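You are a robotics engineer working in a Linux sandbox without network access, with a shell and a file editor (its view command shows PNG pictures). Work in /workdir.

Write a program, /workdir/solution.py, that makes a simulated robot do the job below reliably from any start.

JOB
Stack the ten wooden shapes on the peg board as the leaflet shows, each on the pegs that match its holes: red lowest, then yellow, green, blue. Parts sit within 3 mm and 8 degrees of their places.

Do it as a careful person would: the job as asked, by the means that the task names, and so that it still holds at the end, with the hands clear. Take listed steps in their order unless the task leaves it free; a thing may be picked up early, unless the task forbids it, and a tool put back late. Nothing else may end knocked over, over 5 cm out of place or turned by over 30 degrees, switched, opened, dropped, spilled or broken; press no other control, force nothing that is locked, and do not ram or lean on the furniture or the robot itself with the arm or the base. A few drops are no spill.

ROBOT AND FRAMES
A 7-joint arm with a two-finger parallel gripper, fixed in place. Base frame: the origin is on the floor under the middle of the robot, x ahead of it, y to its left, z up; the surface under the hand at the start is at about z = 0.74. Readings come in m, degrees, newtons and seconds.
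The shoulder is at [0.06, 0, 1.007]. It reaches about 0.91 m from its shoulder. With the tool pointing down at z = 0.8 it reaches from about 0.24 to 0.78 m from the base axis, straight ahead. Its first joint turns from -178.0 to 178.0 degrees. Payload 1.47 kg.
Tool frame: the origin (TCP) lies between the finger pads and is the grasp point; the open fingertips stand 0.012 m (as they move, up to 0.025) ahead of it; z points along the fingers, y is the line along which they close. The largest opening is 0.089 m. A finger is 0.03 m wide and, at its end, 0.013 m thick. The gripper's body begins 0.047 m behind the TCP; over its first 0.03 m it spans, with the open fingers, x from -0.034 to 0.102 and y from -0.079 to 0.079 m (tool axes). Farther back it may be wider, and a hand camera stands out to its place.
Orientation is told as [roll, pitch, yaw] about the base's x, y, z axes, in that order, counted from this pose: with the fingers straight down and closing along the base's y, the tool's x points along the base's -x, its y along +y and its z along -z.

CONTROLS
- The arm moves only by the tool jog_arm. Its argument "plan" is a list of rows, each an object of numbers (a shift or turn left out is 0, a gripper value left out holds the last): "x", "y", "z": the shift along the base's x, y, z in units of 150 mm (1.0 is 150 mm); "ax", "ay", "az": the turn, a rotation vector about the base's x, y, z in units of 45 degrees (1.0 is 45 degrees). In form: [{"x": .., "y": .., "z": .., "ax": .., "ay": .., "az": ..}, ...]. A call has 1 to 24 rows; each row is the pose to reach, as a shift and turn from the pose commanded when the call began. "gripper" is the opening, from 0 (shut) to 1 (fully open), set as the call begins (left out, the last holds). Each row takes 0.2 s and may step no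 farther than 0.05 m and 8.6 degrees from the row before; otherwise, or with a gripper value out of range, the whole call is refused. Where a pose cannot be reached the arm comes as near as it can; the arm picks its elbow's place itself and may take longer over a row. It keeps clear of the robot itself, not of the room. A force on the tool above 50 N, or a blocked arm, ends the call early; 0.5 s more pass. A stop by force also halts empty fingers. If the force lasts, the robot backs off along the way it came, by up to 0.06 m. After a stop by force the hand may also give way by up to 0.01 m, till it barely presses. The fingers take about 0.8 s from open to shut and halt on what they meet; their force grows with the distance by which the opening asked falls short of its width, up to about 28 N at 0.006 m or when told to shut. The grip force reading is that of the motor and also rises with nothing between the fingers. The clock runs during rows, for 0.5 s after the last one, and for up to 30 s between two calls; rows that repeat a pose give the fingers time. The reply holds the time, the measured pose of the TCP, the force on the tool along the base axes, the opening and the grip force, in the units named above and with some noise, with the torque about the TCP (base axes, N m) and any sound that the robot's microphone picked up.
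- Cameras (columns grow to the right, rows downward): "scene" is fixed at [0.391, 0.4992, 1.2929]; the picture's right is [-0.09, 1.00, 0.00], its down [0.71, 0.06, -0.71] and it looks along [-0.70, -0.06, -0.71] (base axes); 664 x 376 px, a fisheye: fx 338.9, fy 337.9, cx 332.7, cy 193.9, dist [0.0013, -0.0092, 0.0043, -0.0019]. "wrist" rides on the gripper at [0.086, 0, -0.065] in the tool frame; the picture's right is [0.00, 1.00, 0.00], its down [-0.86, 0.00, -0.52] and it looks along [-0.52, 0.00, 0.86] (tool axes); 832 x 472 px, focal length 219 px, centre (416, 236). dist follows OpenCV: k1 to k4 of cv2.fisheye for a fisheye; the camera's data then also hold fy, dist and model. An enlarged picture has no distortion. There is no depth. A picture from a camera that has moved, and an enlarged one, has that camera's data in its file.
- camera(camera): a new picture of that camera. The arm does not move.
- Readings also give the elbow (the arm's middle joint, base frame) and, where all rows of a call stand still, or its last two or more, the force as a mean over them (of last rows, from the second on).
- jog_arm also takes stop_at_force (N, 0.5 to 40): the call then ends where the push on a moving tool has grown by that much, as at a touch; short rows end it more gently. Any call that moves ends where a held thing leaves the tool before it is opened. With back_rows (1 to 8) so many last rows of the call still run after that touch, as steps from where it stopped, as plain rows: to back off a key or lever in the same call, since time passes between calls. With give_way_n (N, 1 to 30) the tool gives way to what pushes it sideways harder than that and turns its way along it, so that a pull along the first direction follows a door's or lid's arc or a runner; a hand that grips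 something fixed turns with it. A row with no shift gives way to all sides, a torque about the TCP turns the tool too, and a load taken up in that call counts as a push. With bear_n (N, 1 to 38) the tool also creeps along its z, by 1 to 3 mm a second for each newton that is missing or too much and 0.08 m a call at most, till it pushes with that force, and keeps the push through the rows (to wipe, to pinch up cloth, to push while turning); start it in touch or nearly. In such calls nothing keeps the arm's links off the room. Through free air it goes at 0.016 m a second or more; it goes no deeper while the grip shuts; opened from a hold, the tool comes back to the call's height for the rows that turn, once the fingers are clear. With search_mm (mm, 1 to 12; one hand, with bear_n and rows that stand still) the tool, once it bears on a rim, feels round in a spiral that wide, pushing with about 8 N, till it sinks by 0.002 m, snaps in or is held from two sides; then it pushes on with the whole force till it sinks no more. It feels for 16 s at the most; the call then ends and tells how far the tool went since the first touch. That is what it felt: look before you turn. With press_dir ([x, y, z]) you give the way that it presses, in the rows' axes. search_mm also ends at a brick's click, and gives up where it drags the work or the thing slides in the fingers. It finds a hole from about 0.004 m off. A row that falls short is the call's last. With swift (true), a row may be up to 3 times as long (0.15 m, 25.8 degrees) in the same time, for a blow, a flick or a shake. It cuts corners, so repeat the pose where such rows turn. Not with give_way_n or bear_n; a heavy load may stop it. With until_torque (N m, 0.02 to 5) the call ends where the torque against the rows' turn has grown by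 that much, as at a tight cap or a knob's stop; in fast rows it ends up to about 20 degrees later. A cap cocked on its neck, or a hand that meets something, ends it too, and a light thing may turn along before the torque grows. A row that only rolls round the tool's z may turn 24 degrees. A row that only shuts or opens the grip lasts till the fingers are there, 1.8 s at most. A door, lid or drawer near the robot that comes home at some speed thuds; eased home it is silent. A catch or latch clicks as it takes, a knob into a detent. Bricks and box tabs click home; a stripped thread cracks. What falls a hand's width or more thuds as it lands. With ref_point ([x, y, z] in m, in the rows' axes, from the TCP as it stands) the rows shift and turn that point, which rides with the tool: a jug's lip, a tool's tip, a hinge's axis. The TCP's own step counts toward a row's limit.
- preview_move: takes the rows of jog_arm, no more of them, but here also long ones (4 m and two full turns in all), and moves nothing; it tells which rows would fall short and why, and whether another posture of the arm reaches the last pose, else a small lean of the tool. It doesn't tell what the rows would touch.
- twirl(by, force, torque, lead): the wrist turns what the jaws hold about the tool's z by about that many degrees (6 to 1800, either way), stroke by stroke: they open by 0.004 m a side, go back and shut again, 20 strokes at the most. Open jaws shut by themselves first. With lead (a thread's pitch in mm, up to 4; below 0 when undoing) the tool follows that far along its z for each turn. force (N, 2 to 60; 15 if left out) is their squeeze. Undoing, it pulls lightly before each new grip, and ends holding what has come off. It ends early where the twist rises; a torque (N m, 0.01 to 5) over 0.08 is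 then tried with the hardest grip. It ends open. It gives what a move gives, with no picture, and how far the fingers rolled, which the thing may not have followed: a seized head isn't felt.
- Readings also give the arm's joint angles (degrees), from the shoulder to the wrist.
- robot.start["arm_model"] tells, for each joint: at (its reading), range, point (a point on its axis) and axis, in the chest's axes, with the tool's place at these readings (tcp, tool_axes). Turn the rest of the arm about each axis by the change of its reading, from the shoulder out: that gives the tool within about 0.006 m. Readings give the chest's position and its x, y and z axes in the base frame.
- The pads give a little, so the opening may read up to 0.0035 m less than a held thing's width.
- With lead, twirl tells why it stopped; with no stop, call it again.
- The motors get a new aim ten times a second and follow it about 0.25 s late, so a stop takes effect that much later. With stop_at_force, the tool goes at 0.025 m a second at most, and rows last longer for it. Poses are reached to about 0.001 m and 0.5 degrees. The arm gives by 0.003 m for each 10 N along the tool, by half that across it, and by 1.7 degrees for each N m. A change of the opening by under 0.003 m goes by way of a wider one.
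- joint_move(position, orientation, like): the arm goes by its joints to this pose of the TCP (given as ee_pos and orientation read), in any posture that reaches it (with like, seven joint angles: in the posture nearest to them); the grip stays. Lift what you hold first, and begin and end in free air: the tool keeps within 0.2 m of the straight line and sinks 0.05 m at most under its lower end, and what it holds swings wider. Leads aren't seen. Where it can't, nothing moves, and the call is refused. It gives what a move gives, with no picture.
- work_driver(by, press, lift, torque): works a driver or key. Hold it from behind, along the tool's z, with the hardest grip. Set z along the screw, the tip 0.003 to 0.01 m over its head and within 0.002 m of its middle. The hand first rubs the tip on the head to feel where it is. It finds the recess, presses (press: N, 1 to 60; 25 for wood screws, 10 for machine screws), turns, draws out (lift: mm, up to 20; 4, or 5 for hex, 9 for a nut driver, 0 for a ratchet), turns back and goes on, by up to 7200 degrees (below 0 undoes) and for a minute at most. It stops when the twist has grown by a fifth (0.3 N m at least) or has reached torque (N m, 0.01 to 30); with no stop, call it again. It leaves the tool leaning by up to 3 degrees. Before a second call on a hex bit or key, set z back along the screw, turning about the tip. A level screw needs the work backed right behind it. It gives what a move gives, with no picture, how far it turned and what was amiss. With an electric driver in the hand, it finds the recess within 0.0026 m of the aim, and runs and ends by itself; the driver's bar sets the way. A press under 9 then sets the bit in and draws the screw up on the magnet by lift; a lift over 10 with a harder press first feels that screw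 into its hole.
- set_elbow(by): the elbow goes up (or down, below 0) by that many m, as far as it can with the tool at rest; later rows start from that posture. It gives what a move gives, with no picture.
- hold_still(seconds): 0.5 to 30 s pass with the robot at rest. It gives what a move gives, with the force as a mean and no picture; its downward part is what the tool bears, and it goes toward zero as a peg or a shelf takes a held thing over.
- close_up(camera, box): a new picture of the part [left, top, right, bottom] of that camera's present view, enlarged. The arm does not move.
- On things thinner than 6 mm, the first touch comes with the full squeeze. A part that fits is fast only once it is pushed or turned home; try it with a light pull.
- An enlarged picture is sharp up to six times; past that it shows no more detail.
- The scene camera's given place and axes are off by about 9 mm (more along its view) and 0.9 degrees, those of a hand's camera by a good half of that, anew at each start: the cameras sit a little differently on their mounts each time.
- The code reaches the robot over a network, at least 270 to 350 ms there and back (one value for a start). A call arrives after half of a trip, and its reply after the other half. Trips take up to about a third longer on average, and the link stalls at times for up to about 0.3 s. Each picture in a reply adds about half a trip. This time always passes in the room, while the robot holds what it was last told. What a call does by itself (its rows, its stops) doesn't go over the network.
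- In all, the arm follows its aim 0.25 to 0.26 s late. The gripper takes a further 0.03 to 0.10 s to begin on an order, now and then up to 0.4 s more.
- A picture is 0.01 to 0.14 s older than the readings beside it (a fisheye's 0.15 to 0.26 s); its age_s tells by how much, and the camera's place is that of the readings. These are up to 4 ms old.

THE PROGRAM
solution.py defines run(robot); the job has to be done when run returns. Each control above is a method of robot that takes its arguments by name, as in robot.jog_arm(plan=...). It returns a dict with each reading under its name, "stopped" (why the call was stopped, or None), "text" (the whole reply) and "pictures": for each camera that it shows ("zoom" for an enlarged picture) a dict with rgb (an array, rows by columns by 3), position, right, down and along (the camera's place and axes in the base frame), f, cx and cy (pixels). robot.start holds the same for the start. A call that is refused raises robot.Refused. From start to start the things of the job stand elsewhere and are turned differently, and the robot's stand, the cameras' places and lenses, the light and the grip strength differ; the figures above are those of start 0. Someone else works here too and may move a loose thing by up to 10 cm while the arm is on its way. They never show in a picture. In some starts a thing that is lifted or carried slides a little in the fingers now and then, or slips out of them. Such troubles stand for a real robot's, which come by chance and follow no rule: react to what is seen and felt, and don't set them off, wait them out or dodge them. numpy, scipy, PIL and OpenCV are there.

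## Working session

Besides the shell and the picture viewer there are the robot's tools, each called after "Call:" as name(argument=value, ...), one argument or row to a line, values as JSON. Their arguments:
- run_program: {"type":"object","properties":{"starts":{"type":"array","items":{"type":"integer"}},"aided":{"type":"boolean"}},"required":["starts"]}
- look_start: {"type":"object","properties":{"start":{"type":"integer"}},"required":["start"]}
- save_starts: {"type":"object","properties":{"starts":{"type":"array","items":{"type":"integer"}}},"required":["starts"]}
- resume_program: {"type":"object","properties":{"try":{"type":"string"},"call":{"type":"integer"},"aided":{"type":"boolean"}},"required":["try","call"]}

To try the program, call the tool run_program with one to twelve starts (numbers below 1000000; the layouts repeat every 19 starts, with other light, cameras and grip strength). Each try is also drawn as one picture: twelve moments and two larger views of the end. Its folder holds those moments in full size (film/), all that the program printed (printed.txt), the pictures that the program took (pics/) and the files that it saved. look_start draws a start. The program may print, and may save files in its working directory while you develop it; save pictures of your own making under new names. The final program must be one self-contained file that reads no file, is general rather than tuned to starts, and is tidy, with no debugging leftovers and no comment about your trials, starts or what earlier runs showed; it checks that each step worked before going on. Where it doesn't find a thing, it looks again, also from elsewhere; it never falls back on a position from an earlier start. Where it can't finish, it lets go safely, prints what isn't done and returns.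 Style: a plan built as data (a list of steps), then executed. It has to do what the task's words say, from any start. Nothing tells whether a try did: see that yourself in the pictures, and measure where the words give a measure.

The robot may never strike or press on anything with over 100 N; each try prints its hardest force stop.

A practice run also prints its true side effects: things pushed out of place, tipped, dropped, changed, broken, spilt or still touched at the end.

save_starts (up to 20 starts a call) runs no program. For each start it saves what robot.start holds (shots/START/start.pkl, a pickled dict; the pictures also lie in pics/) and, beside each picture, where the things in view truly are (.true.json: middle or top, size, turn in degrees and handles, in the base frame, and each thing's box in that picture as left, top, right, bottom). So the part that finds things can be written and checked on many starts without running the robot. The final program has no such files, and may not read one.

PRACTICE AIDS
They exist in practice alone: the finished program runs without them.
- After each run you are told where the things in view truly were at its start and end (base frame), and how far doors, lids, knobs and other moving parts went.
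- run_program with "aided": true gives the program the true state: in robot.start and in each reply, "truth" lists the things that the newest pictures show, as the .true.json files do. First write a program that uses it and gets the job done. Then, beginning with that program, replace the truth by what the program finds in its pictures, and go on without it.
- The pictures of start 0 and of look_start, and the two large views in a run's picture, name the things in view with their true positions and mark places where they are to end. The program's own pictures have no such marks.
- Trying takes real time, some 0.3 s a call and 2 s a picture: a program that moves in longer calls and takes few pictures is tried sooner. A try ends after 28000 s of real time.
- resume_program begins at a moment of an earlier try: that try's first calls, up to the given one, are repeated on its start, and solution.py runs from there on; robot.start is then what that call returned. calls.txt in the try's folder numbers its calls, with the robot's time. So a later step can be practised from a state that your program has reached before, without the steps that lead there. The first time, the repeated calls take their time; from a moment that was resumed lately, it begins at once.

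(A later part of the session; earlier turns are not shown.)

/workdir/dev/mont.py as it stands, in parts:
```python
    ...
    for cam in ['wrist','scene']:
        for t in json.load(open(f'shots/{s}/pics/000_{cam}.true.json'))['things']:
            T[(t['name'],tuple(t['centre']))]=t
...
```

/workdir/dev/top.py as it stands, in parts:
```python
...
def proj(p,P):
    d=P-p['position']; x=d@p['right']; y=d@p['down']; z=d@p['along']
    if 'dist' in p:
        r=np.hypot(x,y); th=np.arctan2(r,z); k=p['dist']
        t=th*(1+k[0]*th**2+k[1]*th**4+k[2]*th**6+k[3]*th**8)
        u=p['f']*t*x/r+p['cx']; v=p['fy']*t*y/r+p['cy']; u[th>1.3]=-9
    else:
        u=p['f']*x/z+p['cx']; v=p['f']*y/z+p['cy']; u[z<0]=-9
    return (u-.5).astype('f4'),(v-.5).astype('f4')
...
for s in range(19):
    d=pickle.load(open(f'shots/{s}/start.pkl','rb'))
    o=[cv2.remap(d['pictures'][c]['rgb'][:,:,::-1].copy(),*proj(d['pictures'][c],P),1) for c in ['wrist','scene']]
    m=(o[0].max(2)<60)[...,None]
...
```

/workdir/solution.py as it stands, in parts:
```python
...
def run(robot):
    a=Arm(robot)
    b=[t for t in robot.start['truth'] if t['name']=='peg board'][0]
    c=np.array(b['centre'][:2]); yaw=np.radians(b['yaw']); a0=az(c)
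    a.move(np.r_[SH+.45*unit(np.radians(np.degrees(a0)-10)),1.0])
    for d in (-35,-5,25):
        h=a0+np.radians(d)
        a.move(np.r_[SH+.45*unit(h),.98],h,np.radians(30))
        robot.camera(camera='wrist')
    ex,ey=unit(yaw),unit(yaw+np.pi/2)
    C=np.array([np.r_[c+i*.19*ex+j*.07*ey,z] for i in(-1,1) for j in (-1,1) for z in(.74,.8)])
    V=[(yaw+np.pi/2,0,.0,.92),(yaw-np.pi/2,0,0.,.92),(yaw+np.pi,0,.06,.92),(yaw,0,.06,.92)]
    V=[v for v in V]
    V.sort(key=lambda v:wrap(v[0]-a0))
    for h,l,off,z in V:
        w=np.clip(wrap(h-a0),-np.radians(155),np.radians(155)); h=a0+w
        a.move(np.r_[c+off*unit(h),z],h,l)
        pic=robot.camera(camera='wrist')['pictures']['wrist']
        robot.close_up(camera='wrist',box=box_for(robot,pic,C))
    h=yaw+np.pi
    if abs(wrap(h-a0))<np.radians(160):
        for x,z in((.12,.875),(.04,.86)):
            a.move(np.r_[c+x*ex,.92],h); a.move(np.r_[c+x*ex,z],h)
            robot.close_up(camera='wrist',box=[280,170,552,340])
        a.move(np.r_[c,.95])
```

View /workdir/dev/a.png

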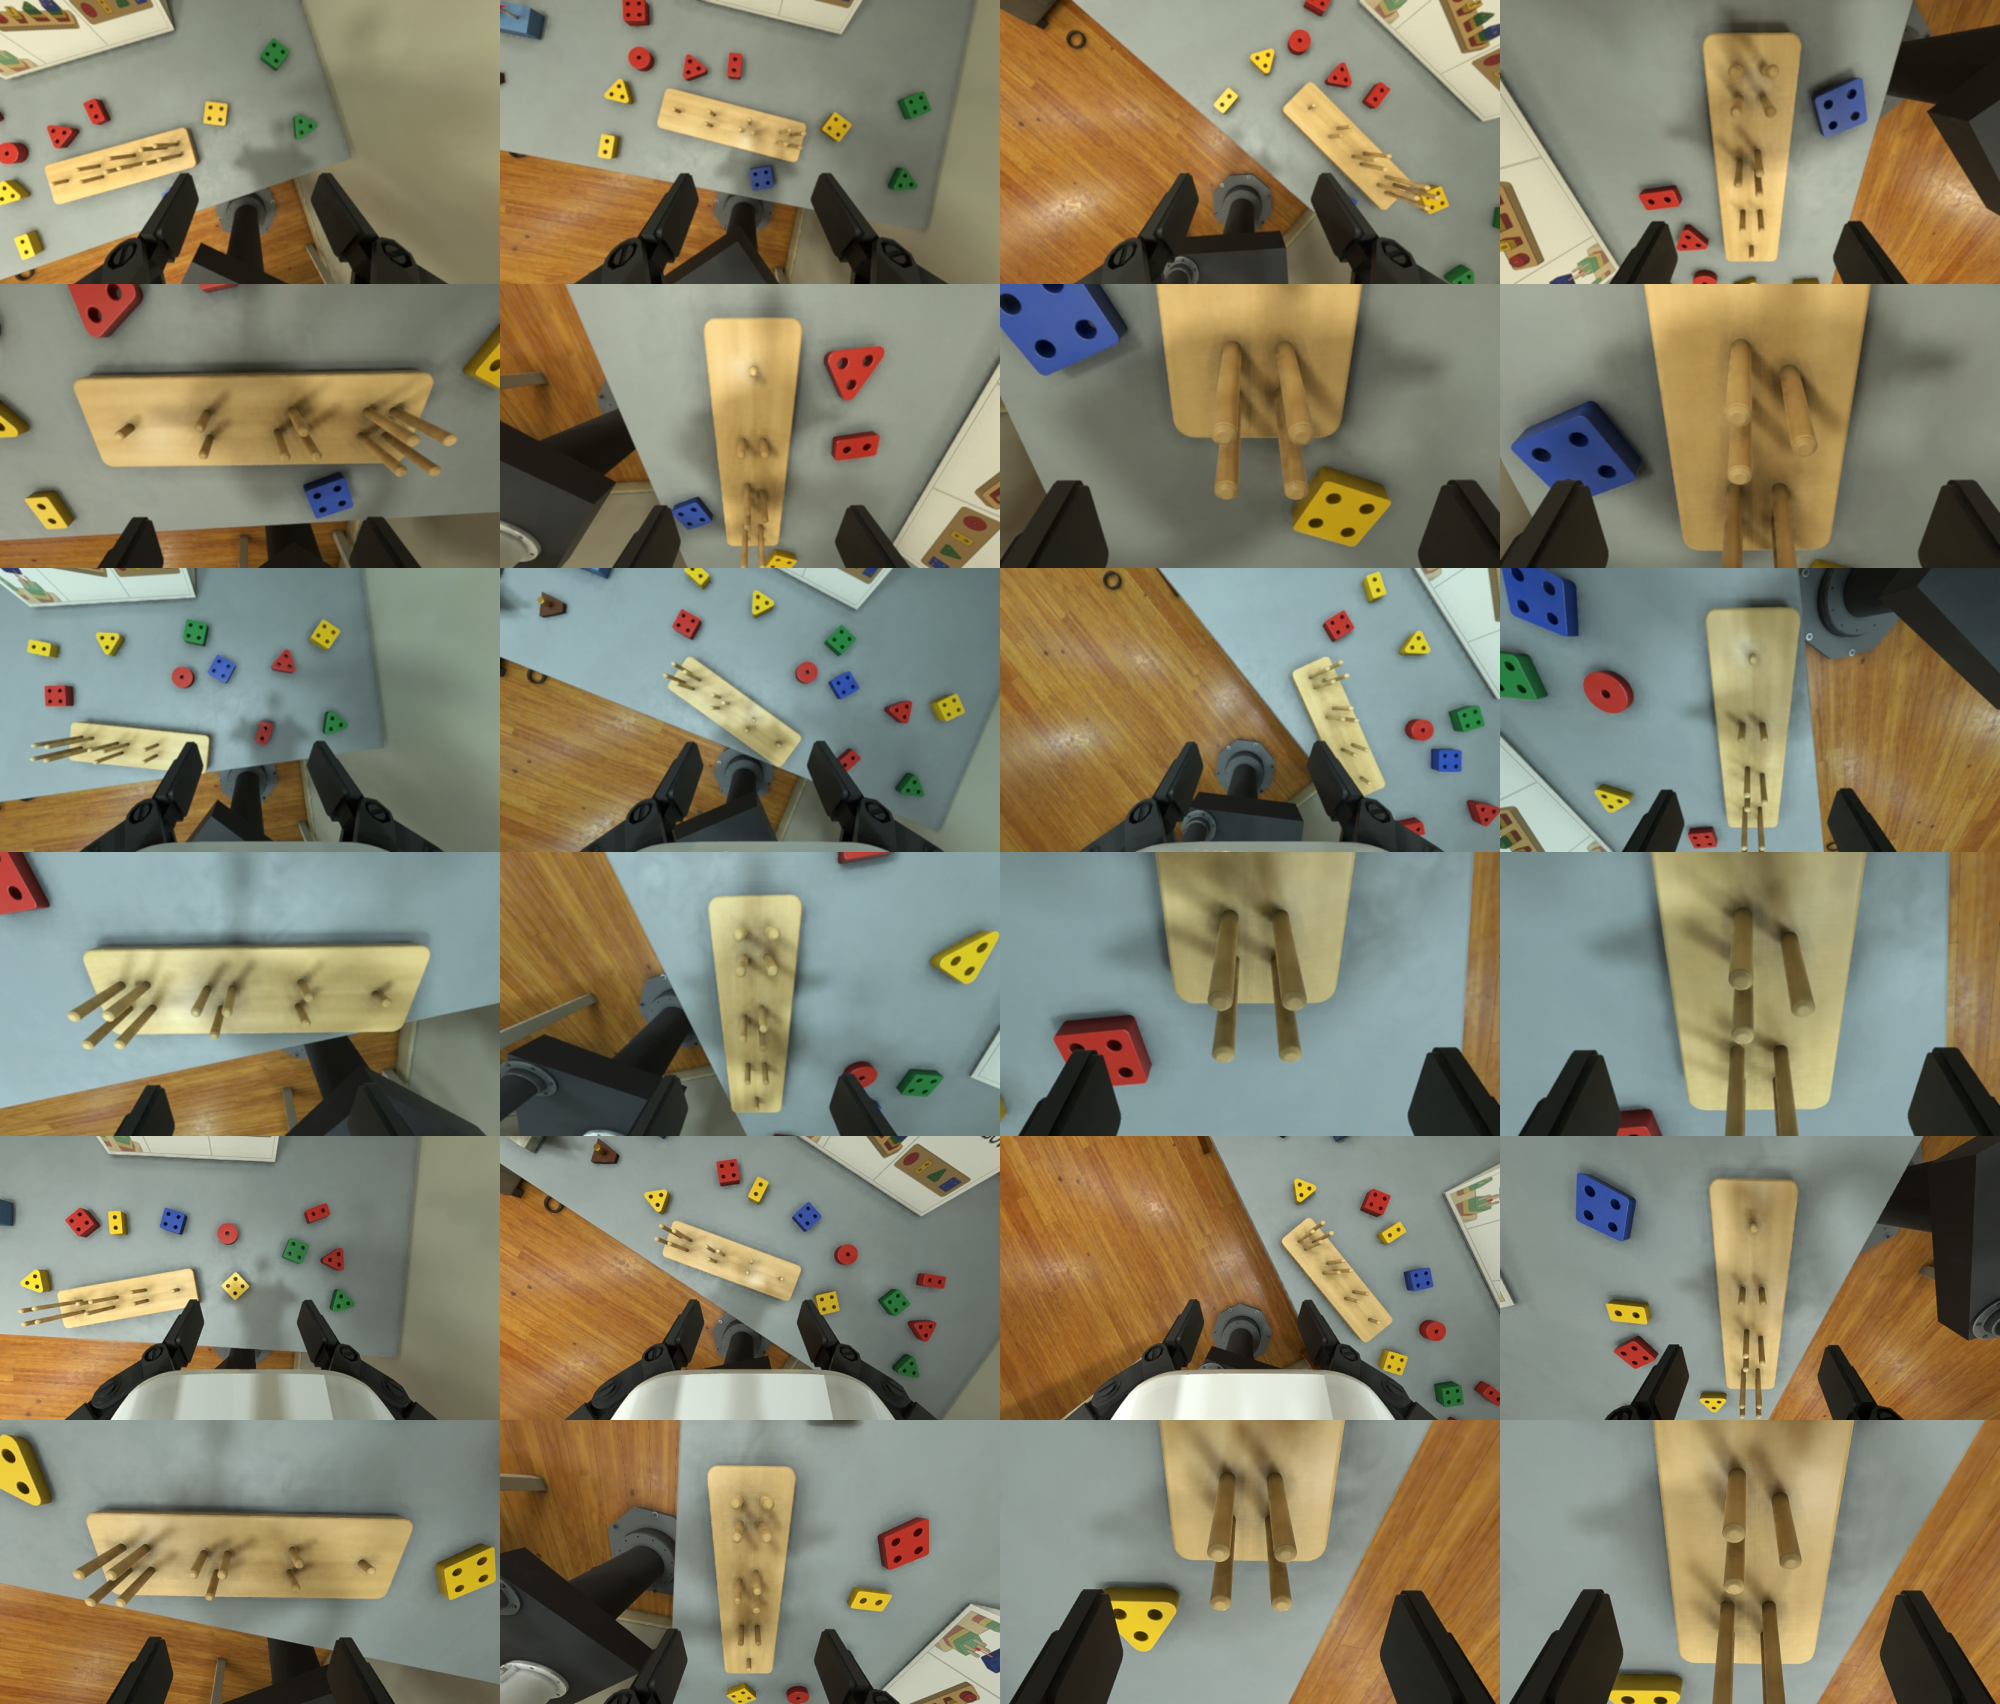

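```bash
cd /workdir; cat > dev/measure.py <<'E'
import cv2, json, glob, sys, numpy as np
from scipy.spatial.transform import Rotation as Rot
from scipy.optimize import least_squares
def load(f):
    p=json.load(open(f[:-4]+'.json')); p={k:np.array(v) if isinstance(v,list) else v for k,v in p.items()}
    p['rgb']=cv2.imread(f)[:,:,::-1].copy(); p['name']=f; return p
def truth(s):
    T={}
    for cam in ['wrist','scene']:
        for t in json.load(open(f'shots/{s}/pics/000_{cam}.true.json'))['things']: T[(t['name'],tuple(t['centre']))]=t
    return list(T.values())
class View:
    def __init__(s,p):
        s.p=p; A=np.array([p['right'],p['down'],p['along']]).T; u,_,vt=np.linalg.svd(A); s.A=u@vt
        L=np.log(cv2.GaussianBlur(p['rgb'].astype('f4'),(0,0),.8)+30)
        s.F=np.dstack([L[...,0]-L[...,1],(L[...,0]+L[...,1])/2-L[...,2],L.mean(2)*.6])
    def cam(s,d): return s.p['position']+s.A@d[:3], s.A@Rot.from_rotvec(d[3:6]).as_matrix()
    def proj(s,P,d):
        C,A=s.cam(d); q=(P-C)@A; x=q[:,:2]/q[:,2:]
        return s.p['f']*(1+d[6])*x*(1+d[7]*(x**2).sum(1,keepdims=True))+[s.p['cx']-.5,s.p['cy']-.5]
def outline(V,r,ne,nc):
    P=[];N=[];k=len(V)
    for i in range(k):
        a,b,c=V[i],V[(i+1)%k],V[(i+2)%k]
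        a0=np.arctan2(*(b-a)[::-1])-np.pi/2; a1=np.arctan2(*(c-b)[::-1])-np.pi/2; a1=a0+(a1-a0)%(2*np.pi)
        n=np.array([np.cos(a0),np.sin(a0)]); m=ne[i%len(ne)]
        for u in (np.arange(m)+.5)/m: P.append(a+(b-a)*u+r*n); N.append(n)
        for u in (np.arange(nc)+.5)/nc: t=a0+(a1-a0)*u; n=np.array([np.cos(t),np.sin(t)]); P.append(b+r*n); N.append(n)
    return np.array(P),np.array(N)
def rect(w,h,r): return np.array([[-1,-1],[1,-1],[1,1],[-1,1]])*[w/2-r,h/2-r]
def ring(R,k,a0=np.pi/2): a=a0+np.arange(k)*2*np.pi/k; return R*np.c_[np.cos(a),np.sin(a)]
def prism(p,n,h,b,C):
    d=C[:2]-p; dn=(d*n).sum(1); front=dn>0
    zc=np.where(front,b,h-b); phi=np.arctan2(-dn,C[2]-zc)
    P=np.c_[p-b*n+b*np.cos(phi)[:,None]*n, zc+b*np.sin(phi)]
    return P,np.c_[-n[:,1],n[:,0],0*dn],front
D0=dict(bl=.34,bw=.096,bh=.02,br=.01,bb=.002,x0=-.12,x1=-.04,x2=.04,x3=.12,pr=.004,h0=.048,h1=.064,h2=.08,h3=.096,ch=.003,
 po=.014,pt=.015,ps=.013,ty=0.,hr=.005,th=.016,cr=.026,ow=.032,ol=.056,orr=.004,sw=.052,sr=.005,tR=.022,tr=.01,b=.001,ho=.014,ht=.015,hs=.013)
def holes(k,o,t,s): return [np.zeros((1,2)),ring(o,2),ring(t,3),ring(s*2**.5,4,np.pi/4)][k]
def edges(kind,D,C):
    out=[]
    if kind==4:
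        p,n=outline(rect(D['bl'],D['bw'],D['br']),D['br'],[40,16],4)
        P,T,fr=prism(p,n,D['bh'],D['bb'],C); out.append((P,T,~fr,0))
        for k in range(4):
            for c in holes(k,D['po'],D['pt'],D['ps'])+[D['x%d'%k],D['ty']*(k==2)]:
                d=C[:2]-c; L=np.linalg.norm(d); d/=L; s=np.array([-d[1],d[0]]); H=D['h%d'%k]
                z=np.linspace(D['bh']+.006,H-D['ch']-.002,8)
                for sg in(-1,1): out.append((np.c_[np.tile(c+D['pr']*(sg*s*np.sqrt(1-(D['pr']/L)**2)+d*D['pr']/L),(8,1)),z],np.tile([0,0,1.],(8,1)),np.full(8,L>.03),1))
                a=np.linspace(-1.2,1.2,7)[:,None]; n=-d*np.cos(a)+s*np.sin(a)
                out.append((np.c_[c+D['pr']*n,np.full(7,H-D['ch'])],np.c_[-n[:,1],n[:,0],np.zeros(7)],np.full(7,L<.5*(C[2]-H)),1))
                n=-n
                out.append((np.c_[c+D['pr']*n,np.full(7,D['bh'])],np.c_[-n[:,1],n[:,0],np.zeros(7)],np.full(7,L>.03),1))
    else:
        if kind==0: n=ring(1,40); p=n*D['cr']
        elif kind==1: p,n=outline(rect(D['ow'],D['ol'],D['orr']),D['orr'],[5,9],3)
        elif kind==2: p,n=outline(ring(D['tR'],3),D['tr'],[8],6)
        else: p,n=outline(rect(D['sw'],D['sw'],D['sr']),D['sr'],[8],3)
        P,T,fr=prism(p,n,D['th'],D['b'],C); out.append((P,T,np.ones(len(P),bool),0))
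        for c in holes(kind,D['ho'],D['ht'],D['hs']):
            n=ring(1,14); out.append((np.c_[c+n*D['hr'],np.full(14,D['th'])],np.c_[-n[:,1],n[:,0],np.zeros(14)],np.ones(14,bool),2))
    return [np.concatenate([o[i] for o in out]) for i in range(3)]+[np.concatenate([np.full(len(o[0]),o[3]) for o in out])]
def world(kind,pose,z,D,v,d):
    R=Rot.from_euler('z',pose[2]).as_matrix(); t=np.r_[pose[:2],z]
    P,T,vis,ty=edges(kind,D,(v.cam(d)[0]-t)@R); return P@R.T+t,T@R.T,vis,ty
def search(v,P,T,d,rad):
    p=v.proj(P,d); t=v.proj(P+T*1e-4,d)-p; t/=np.linalg.norm(t,axis=1)[:,None]; n=np.c_[t[:,1],-t[:,0]]
    C,A=v.cam(d); z=(P-C)@A[:,2]; R=np.clip(rad*v.p['f']/z,2.,40); s=np.linspace(-1,1,25)[None]*R[:,None]
    def samp(s):
        return sum(cv2.remap(v.F,*[(p[:,i,None]+n[:,i,None]*s+t[:,i,None]*k).astype('f4') for i in(0,1)],cv2.INTER_LINEAR,borderMode=cv2.BORDER_REPLICATE) for k in(-1,0,1))/3
    g=np.linalg.norm(samp(s+.8)-samp(s-.8),axis=2)
    pk=np.zeros_like(g); pk[:,1:-1]=g[:,1:-1]*((g[:,1:-1]>=g[:,2:])&(g[:,1:-1]>g[:,:-2]))
    i=(pk*np.exp(-.7*np.linspace(-1,1,25)**2)).argmax(1).clip(1,23); r=np.arange(len(p))
    a,b,c=g[r,i-1],g[r,i],g[r,i+1]; off=s[r,i]+(s[:,1]-s[:,0])*np.clip(.5*(a-c)/(a-2*b+c-1e-9),-1,1)
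    H,W=v.F.shape[:2]; ok=(pk[r,i]>.03)&(z>0)&(p[:,0]>R)&(p[:,0]<W-R)&(p[:,1]>R)&(p[:,1]<H-R)
    return p+n*off[:,None],n,ok,z/v.p['f']
if __name__=='__main__':
  free=sys.argv[2].split(',') if len(sys.argv)>2 else []
  D0.update(json.load(open('dev/dims.json')) if glob.glob('dev/dims.json') else {})
  s=int(sys.argv[1]); fs=sorted(glob.glob(f'runs/004_start{s}/pics/*png'))[2:]
  views=[View(load(f)) for f in [x for x in fs if 'wrist' in x][:3]+[x for x in fs if 'zoom' in x]]
  K={'wooden circle':0,'wooden oblong':1,'wooden triangle':2,'wooden square':3,'peg board':4}
  B=[t for t in truth(s) if t['name'] in K]; kinds=[K[t['name']] for t in B]
  poses=np.array([np.r_[t['centre'][:2],np.radians(t['yaw'])] for t in B])
  for k,p in zip(kinds,poses):
      if k==2: p[:2]-=(D0['tR']/4)*np.array([-np.sin(p[2]),np.cos(p[2])])
  x0=np.r_[np.zeros(8),.74,poses.ravel(),[D0[k] for k in free]]; x=x0.copy(); nb=len(B)
  def unpack(x): return x[:8],x[8],x[9:9+3*nb].reshape(-1,3),{**D0,**dict(zip(free,x[9+3*nb:]))}
  for it,rad in enumerate([.009,.007,.005,.004,.003,.003,.002,.002,.0015,.0012,.001,.001]):
    d,z,ps,D=unpack(x); J=[];E=[];meta=[];draw=[]
    for vi,v in enumerate(views):
        for bi,k in enumerate(kinds):
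            P,T,vis,ty=world(k,ps[bi],z,D,v,d); q,n,ok,sc=search(v,P,T,d,rad); ok&=vis
            if it<3: ok&=ty==0
            if ok.sum()<.5*(vis&((ty==0)|(it>=3))).sum() and k<4 or not ok.any(): continue
            def res(x):
                d,z,ps,D=unpack(x); return (((v.proj(world(k,ps[bi],z,D,v,d)[0],d)-q)*n).sum(1)*sc)[ok]
            e=res(x); j=np.zeros((len(e),len(x)))
            for i in list(range(9))+list(range(9+3*bi,12+3*bi))+(list(range(9+3*nb,len(x))) if it>=3 else []):
                y=x.copy(); y[i]+=1e-6; j[:,i]=(res(y)-e)/1e-6
            w=np.sqrt(np.minimum(1,.0005/sc[ok]))/(1+(e/(rad*.3))**2)
            J.append(j*w[:,None]); E.append(e*w); meta.append((vi,k,e,ty[ok])); draw.append((vi,v.proj(P,d)[vis],q[ok]))
    J=np.vstack(J); E=np.concatenate(E)
    pr=np.r_[[.02]*3,[.02]*3,1e3 if 'F' not in sys.argv else .01,1e3 if 'F' not in sys.argv else .01,1 if it<5 else .02,np.tile([1,1,.05] if it<3 else [.01,.01,.001],nb),[.05]*len(free)]
    x=x-np.linalg.solve(J.T@J+np.diag(pr**2),J.T@E+pr**2*(x-x0))
  d,z,ps,D=unpack(x)
  print(s,'cam mm',np.round(d[:3]*1e3,2),'deg',np.round(np.degrees(d[3:6]),2),'f,k',np.round(d[6:],4),'z',round(z,4),'med|e|',round(np.median(abs(np.concatenate([m[2] for m in meta])))*1e3,3))
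  print(' dxy',np.round((ps-poses)[:,:2]*1e3,1).tolist())
  print(' ',{k:round(float(D[k])*1e3,2) for k in free})
  ims=[cv2.resize(v.p['rgb'][:,:,::-1],(832,472)).copy() if v.p['rgb'].shape[:2]==(472,832) else cv2.copyMakeBorder(v.p['rgb'][:472,:832,::-1],0,max(0,472-v.p['rgb'].shape[0]),0,max(0,832-v.p['rgb'].shape[1]),0) for v in views]
  for vi,p,q in draw:
      for a in p: cv2.circle(ims[vi],tuple(np.round(a*8).astype(int).clip(-9999,9999).tolist()),6,(255,0,255),-1,cv2.LINE_AA,3)
  cv2.imwrite('dev/a.png',np.vstack([np.hstack(ims[3:5]),np.hstack(ims[5:7]),np.hstack(ims[-2:])]))
E
time python3 dev/measure.py 4 bl,bw,bh,br,x0,x1,x2,x3,pr,h0,h1,h2,h3,po,pt,ps,ty,hr,cr,ow,ol,orr,sw,sr,tR,tr,ho,ht,hs
```

```text
4 cam mm [ 0.09  2.49 -2.13] deg [0.09 0.11 0.11] f,k [0. 0.] z 0.7394 med|e| 0.266
 dxy [[-0.7, 0.2], [0.1, 0.7], [-0.1, 0.6], [-0.8, 0.5], [-0.9, 1.2], [0.0, 0.4], [-0.1, 1.0], [-0.6, 0.2], [-0.2, 0.1], [-0.3, 0.2], [0.2, 0.2]]
  {'bl': 340.29, 'bw': 96.08, 'bh': 22.4, 'br': 12.75, 'x0': -122.46, 'x1': -41.02, 'x2': 37.99, 'x3': 120.5, 'pr': 4.24, 'h0': 48.0, 'h1': 61.95, 'h2': 81.75, 'h3': 101.95, 'po': 13.16, 'pt': 14.99, 'ps': 12.45, 'ty': 0.02, 'hr': 4.88, 'cr': 25.56, 'ow': 31.54, 'ol': 55.21, 'orr': 4.85, 'sw': 51.54, 'sr': 4.75, 'tR': 23.19, 'tr': 7.71, 'ho': 13.18, 'ht': 14.97, 'hs': 13.01}
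real	0m42.729s
user	0m43.785s
sys	0m0.224s
```

View /workdir/dev/a.png

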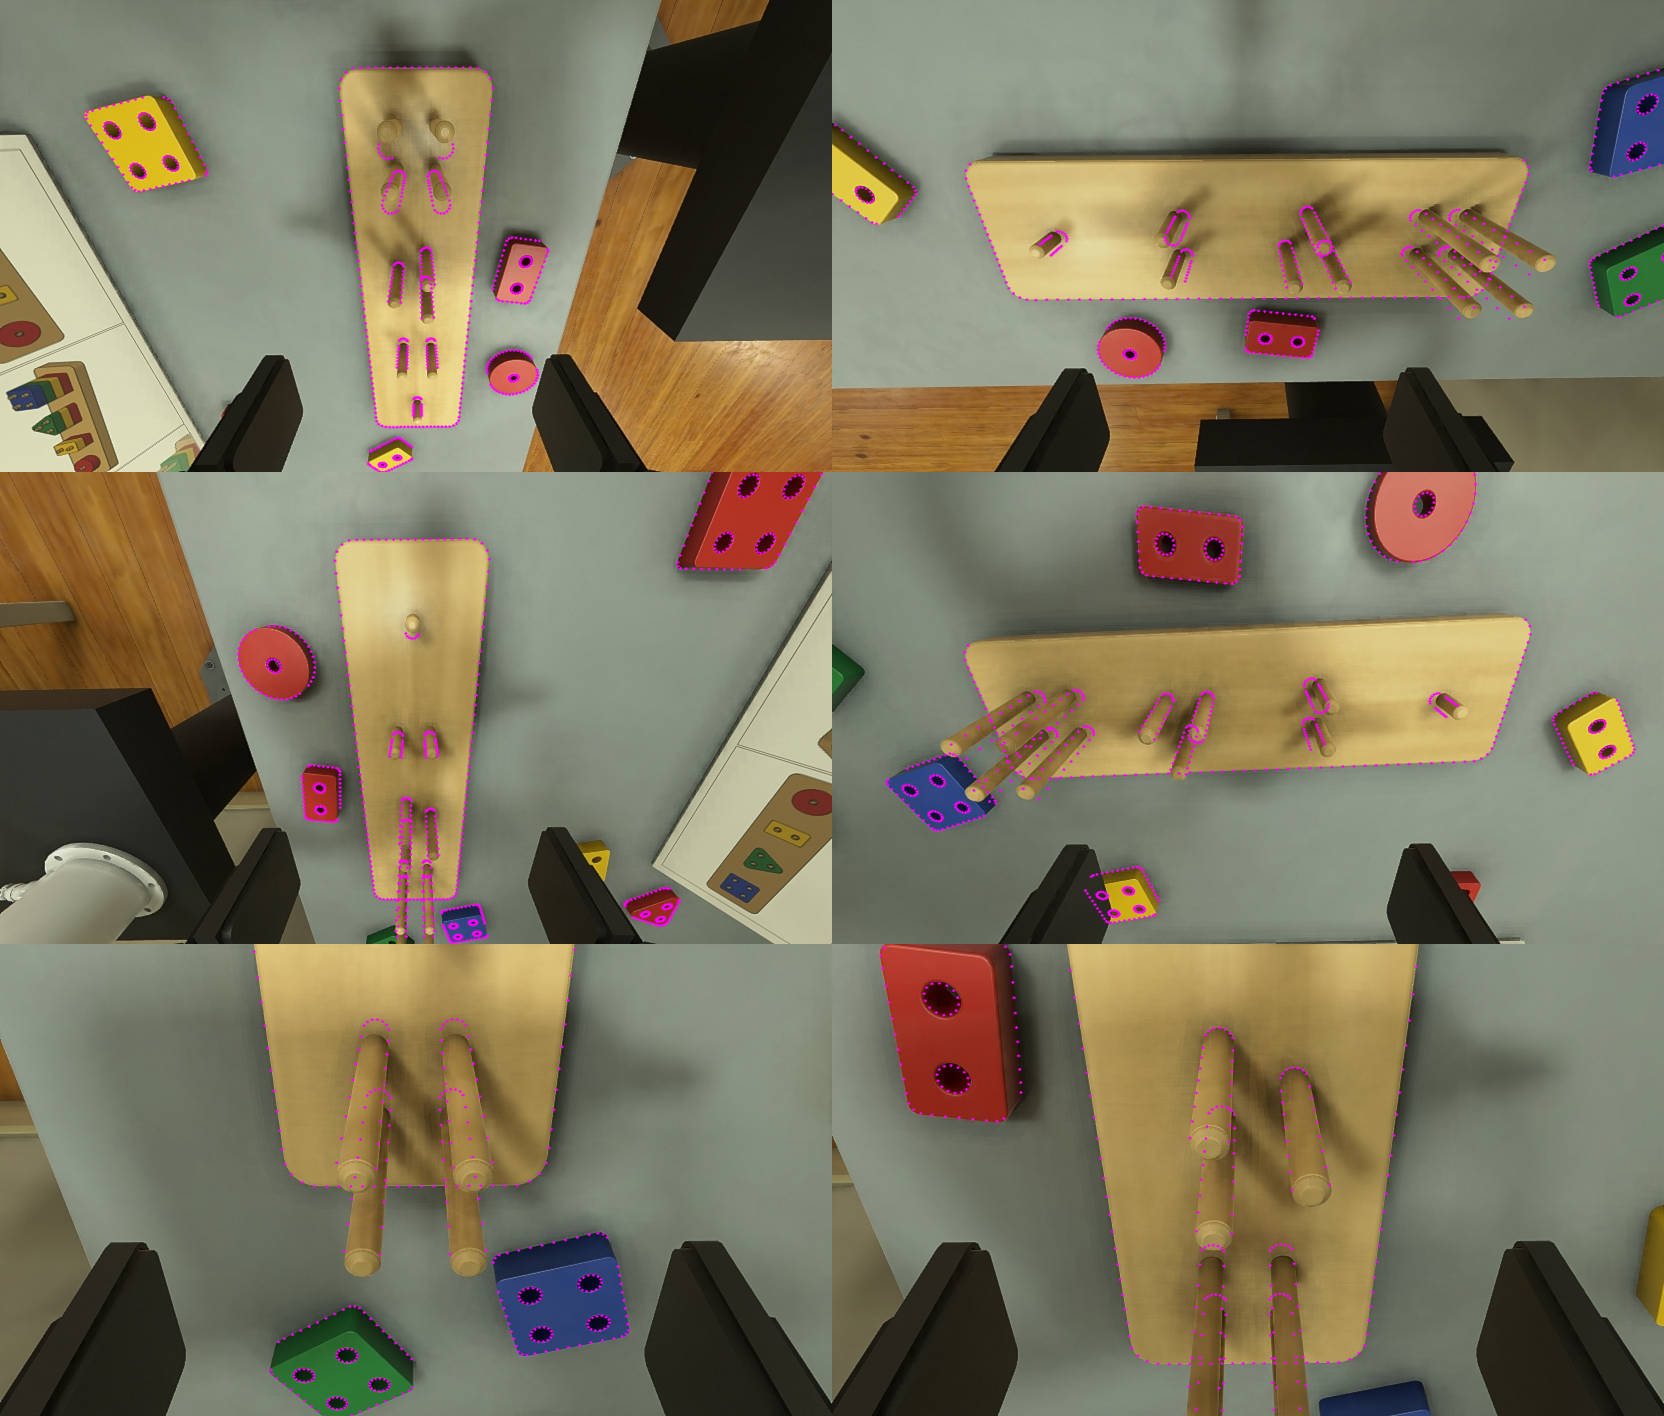

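```bash
cd /workdir; echo '{"x0":-0.126,"x1":-0.042,"x2":0.042,"x3":0.126,"bh":0.022,"br":0.012,"po":0.013,"ho":0.013,"tR":0.023,"tr":0.008,"orr":0.005}' > dev/dims.json
F=bl,bw,bh,br,x0,x1,x2,x3,pr,h0,h1,h2,h3,po,pt,ps,ty,hr,cr,ow,ol,orr,sw,sr,tR,tr,ho,ht,hs
export OMP_NUM_THREADS=1; (python3 dev/measure.py 13 $F F; python3 dev/measure.py 6 $F) & (python3 dev/measure.py 0 $F; sleep 8; python3 dev/measure.py 13 $F); wait
```

```text
13 cam mm [ -1.29   8.53 -13.14] deg [ 0.7   0.27 -0.29] f,k [0.0106 0.0001] z 0.7421 med|e| 0.421
 dxy [[0.3, -1.1], [0.1, -0.1], [-0.1, 0.3], [0.8, 2.2], [-1.6, 1.3], [-1.0, 0.9], [1.7, -3.1], [-0.3, 1.1], [1.6, 0.1], [-1.2, 0.8], [0.2, -0.2]]
  {'bl': 339.82, 'bw': 95.36, 'bh': 21.72, 'br': 11.89, 'x0': -125.43, 'x1': -45.14, 'x2': 40.93, 'x3': 125.87, 'pr': 4.17, 'h0': 51.55, 'h1': 64.1, 'h2': 78.96, 'h3': 98.2, 'po': 12.91, 'pt': 15.06, 'ps': 12.79, 'ty': 0.1, 'hr': 4.33, 'cr': 25.01, 'ow': 30.29, 'ol': 53.61, 'orr': 4.86, 'sw': 50.92, 'sr': 5.34, 'tR': 23.74, 'tr': 7.1, 'ho': 13.41, 'ht': 14.96, 'hs': 12.97}
0 cam mm [-4.92 -3.01  8.46] deg [-0.43  0.36  0.  ] f,k [ 0. -0.] z 0.7383 med|e| 0.514
 dxy [[0.0, 0.4], [0.3, -0.3], [1.1, 1.5], [-0.3, -0.8], [-0.2, -0.2], [0.7, -0.1], [-1.5, 0.4], [1.9, -1.8], [1.3, 0.4], [-1.8, 0.2], [-0.3, 0.1]]
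  {'bl': 342.52, 'bw': 97.76, 'bh': 21.36, 'br': 13.24, 'x0': -127.69, 'x1': -41.38, 'x2': 39.92, 'x3': 125.05, 'pr': 3.99, 'h0': 55.16, 'h1': 65.06, 'h2': 80.58, 'h3': 98.76, 'po': 12.74, 'pt': 15.24, 'ps': 12.86, 'ty': 0.07, 'hr': 4.57, 'cr': 24.39, 'ow': 31.09, 'ol': 54.59, 'orr': 5.21, 'sw': 51.74, 'sr': 4.36, 'tR': 22.4, 'tr': 8.59, 'ho': 13.07, 'ht': 14.95, 'hs': 13.01}
6 cam mm [-3.4  -1.73  2.89] deg [ 0.01 -0.34  0.4 ] f,k [ 0. -0.] z 0.7391 med|e| 0.429
 dxy [[1.1, -0.2], [0.2, 0.2], [0.6, 1.3], [0.7, -0.4], [0.8, -0.1], [-0.6, -0.6], [-5.0, 3.8], [0.1, -0.6], [-5.8, -0.5], [0.5, -0.0], [0.8, 0.7]]
  {'bl': 339.42, 'bw': 96.03, 'bh': 22.55, 'br': 12.97, 'x0': -126.02, 'x1': -45.92, 'x2': 39.15, 'x3': 125.8, 'pr': 4.07, 'h0': 53.08, 'h1': 63.5, 'h2': 78.91, 'h3': 98.4, 'po': 13.03, 'pt': 15.03, 'ps': 12.94, 'ty': 0.1, 'hr': 4.4, 'cr': 24.97, 'ow': 29.11, 'ol': 54.22, 'orr': 4.84, 'sw': 50.93, 'sr': 4.44, 'tR': 22.32, 'tr': 8.07, 'ho': 12.96, 'ht': 15.02, 'hs': 13.05}
13 cam mm [ -1.1    8.5  -10.36] deg [ 0.71  0.24 -0.33] f,k [0. 0.] z 0.7428 med|e| 0.431
 dxy [[0.3, -1.1], [-0.0, 0.0], [-0.2, 0.6], [-0.6, 1.0], [-1.7, 1.6], [-1.4, 0.8], [1.4, -2.7], [-0.6, 1.4], [2.0, -0.1], [-1.2, 0.9], [-0.0, -0.2]]
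  {'bl': 338.98, 'bw': 95.11, 'bh': 21.31, 'br': 11.84, 'x0': -124.99, 'x1': -44.63, 'x2': 41.96, 'x3': 125.76, 'pr': 4.16, 'h0': 48.59, 'h1': 64.25, 'h2': 78.4, 'h3': 99.4, 'po': 12.95, 'pt': 15.14, 'ps': 12.74, 'ty': 0.14, 'hr': 4.32, 'cr': 25.01, 'ow': 30.07, 'ol': 53.59, 'orr': 5.03, 'sw': 51.13, 'sr': 5.65, 'tR': 23.75, 'tr': 6.87, 'ho': 12.45, 'ht': 14.95, 'hs': 12.98}
```

View /workdir/dev/a.png

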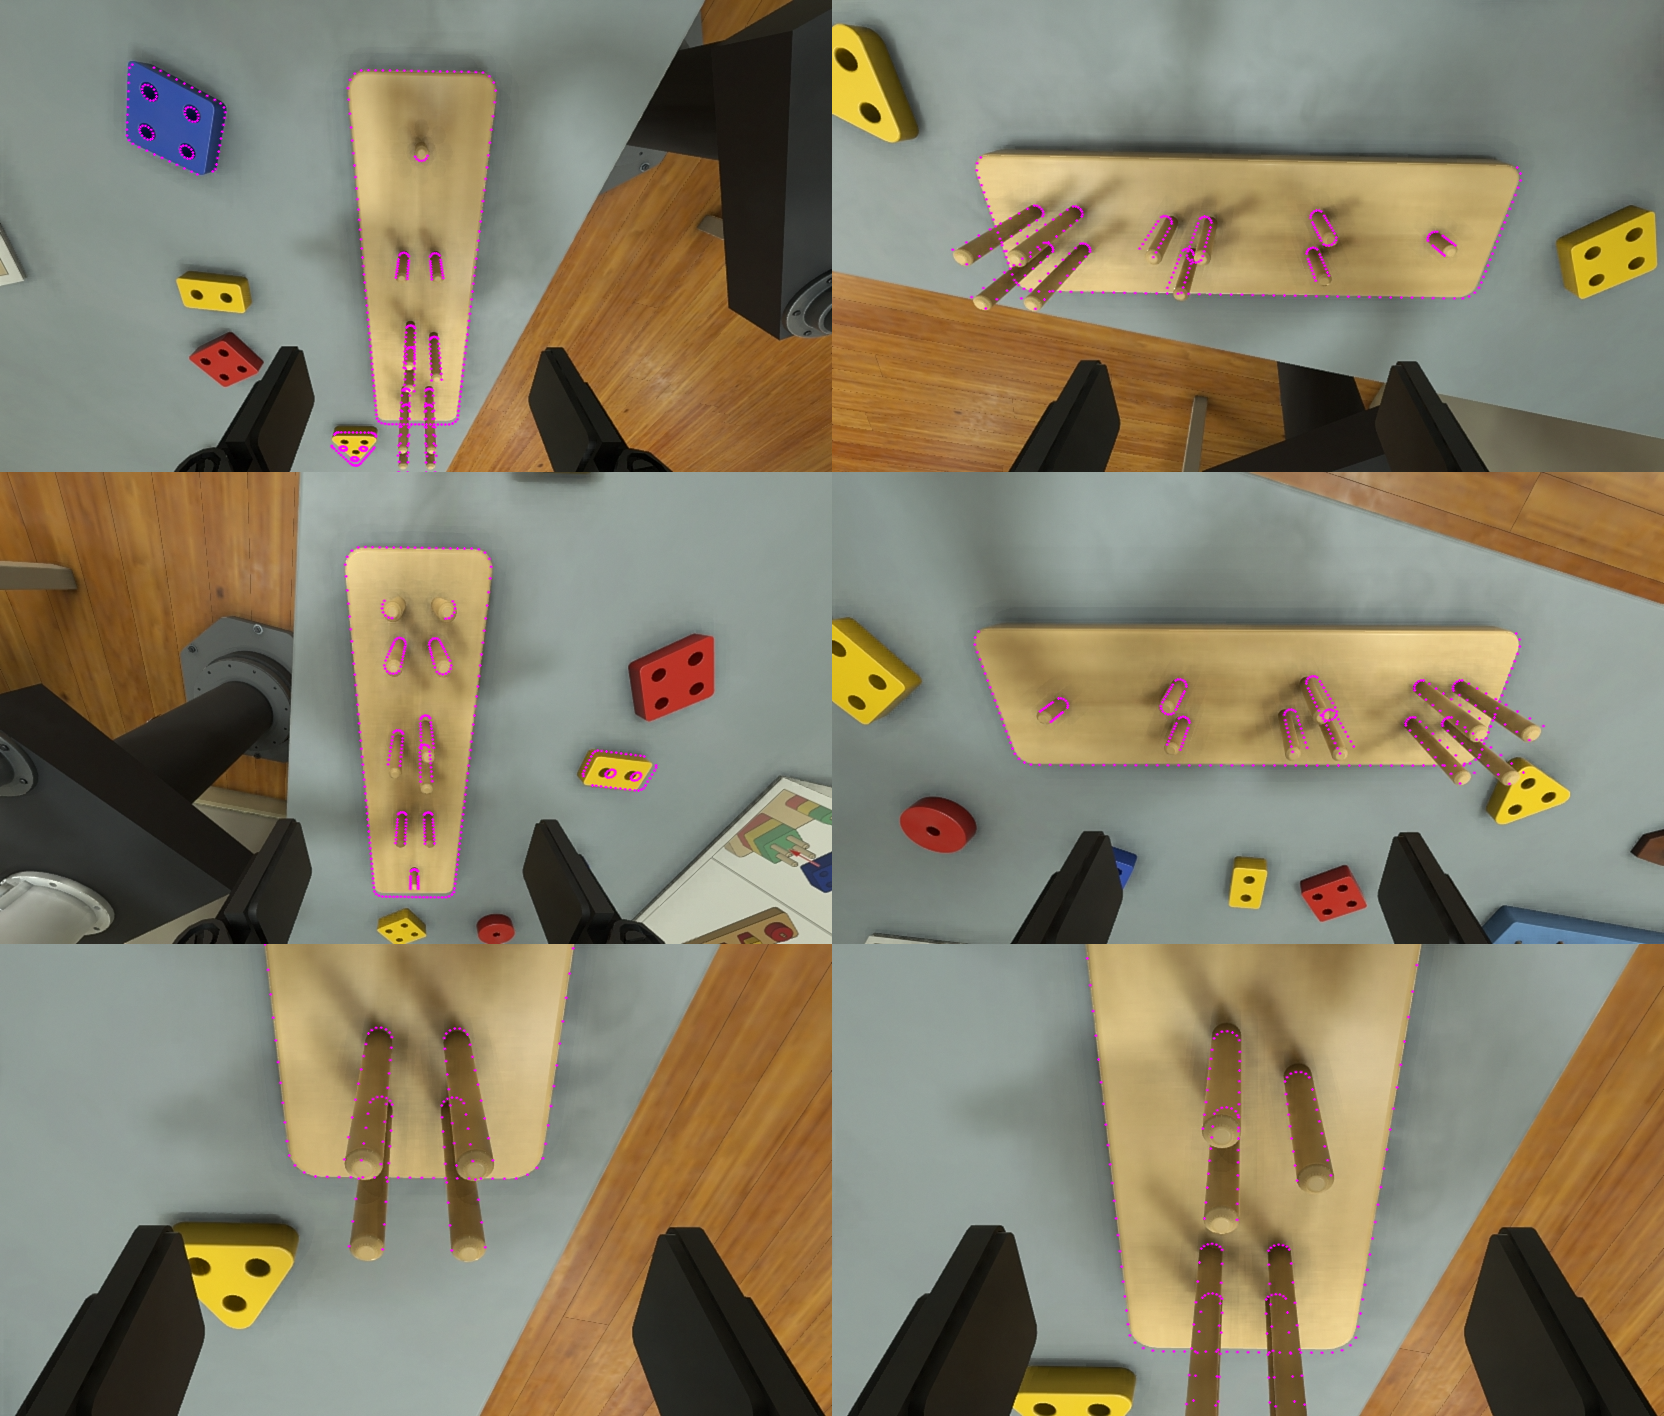

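```bash
cd /workdir; cat > dev/colstats.py <<'E'
import sys; sys.path.insert(0,'dev')
from measure import *
import pickle
COL={0:'r',1:'ry',2:'ryg',3:'rygb'}
K={'wooden circle':0,'wooden oblong':1,'wooden triangle':2,'wooden square':3,'peg board':4}
pts=[]
for s in range(19):
    pics=[pickle.load(open(f'shots/{s}/start.pkl','rb'))['pictures']['wrist']]+[load(f) for f in sorted(glob.glob(f'runs/004_start{s}/pics/*wrist.png'))[1:]]
    cnt={}
    for t in truth(s):
        if t['name'] not in K: continue
        k=K[t['name']]; c=COL[k][cnt.get(k,0)] if k<4 else 'w'; cnt[k]=cnt.get(k,0)+1
        for p in pics:
            v=View(p) if 'v' not in p else p['v']; p['v']=v
            P=np.c_[np.array(t['centre'][:2])+ring(.009 if k in(1,) else .018 if k==0 else .006 if k<4 else .035,12),np.full(12,.756)]
            u=v.proj(P,np.zeros(8)).round().astype(int)
            if ((P-p['position'])@p['along']).min()<0 or u.min()<0 or u[:,0].max()>831 or u[:,1].max()>275: continue
            pts.append((c,np.median(p['rgb'][u[:,1],u[:,0]],0)))
im=np.full((700,1500,3),255,'u1')
for c,rgb in pts:
    h,sa,v=cv2.cvtColor(np.float32([[rgb/255]]),cv2.COLOR_RGB2HSV)[0,0]
    x=int(((h+30)%360)*5); cv2.circle(im,(x,int(690-sa*680)),4,rgb[::-1].tolist(),-1)
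    if c=='w': cv2.circle(im,(x,int(690-sa*680)),5,(0,0,0),1)
for h in range(-20,270,10): cv2.putText(im,str(h),((h+30)*5-8,695),0,.4,0)
for sa in range(1,11): cv2.putText(im,str(sa/10),(0,int(694-sa*68)),0,.4,0)
cv2.imwrite('dev/a.png',im)
E
python3 dev/colstats.py
```

```text
(no output)
```

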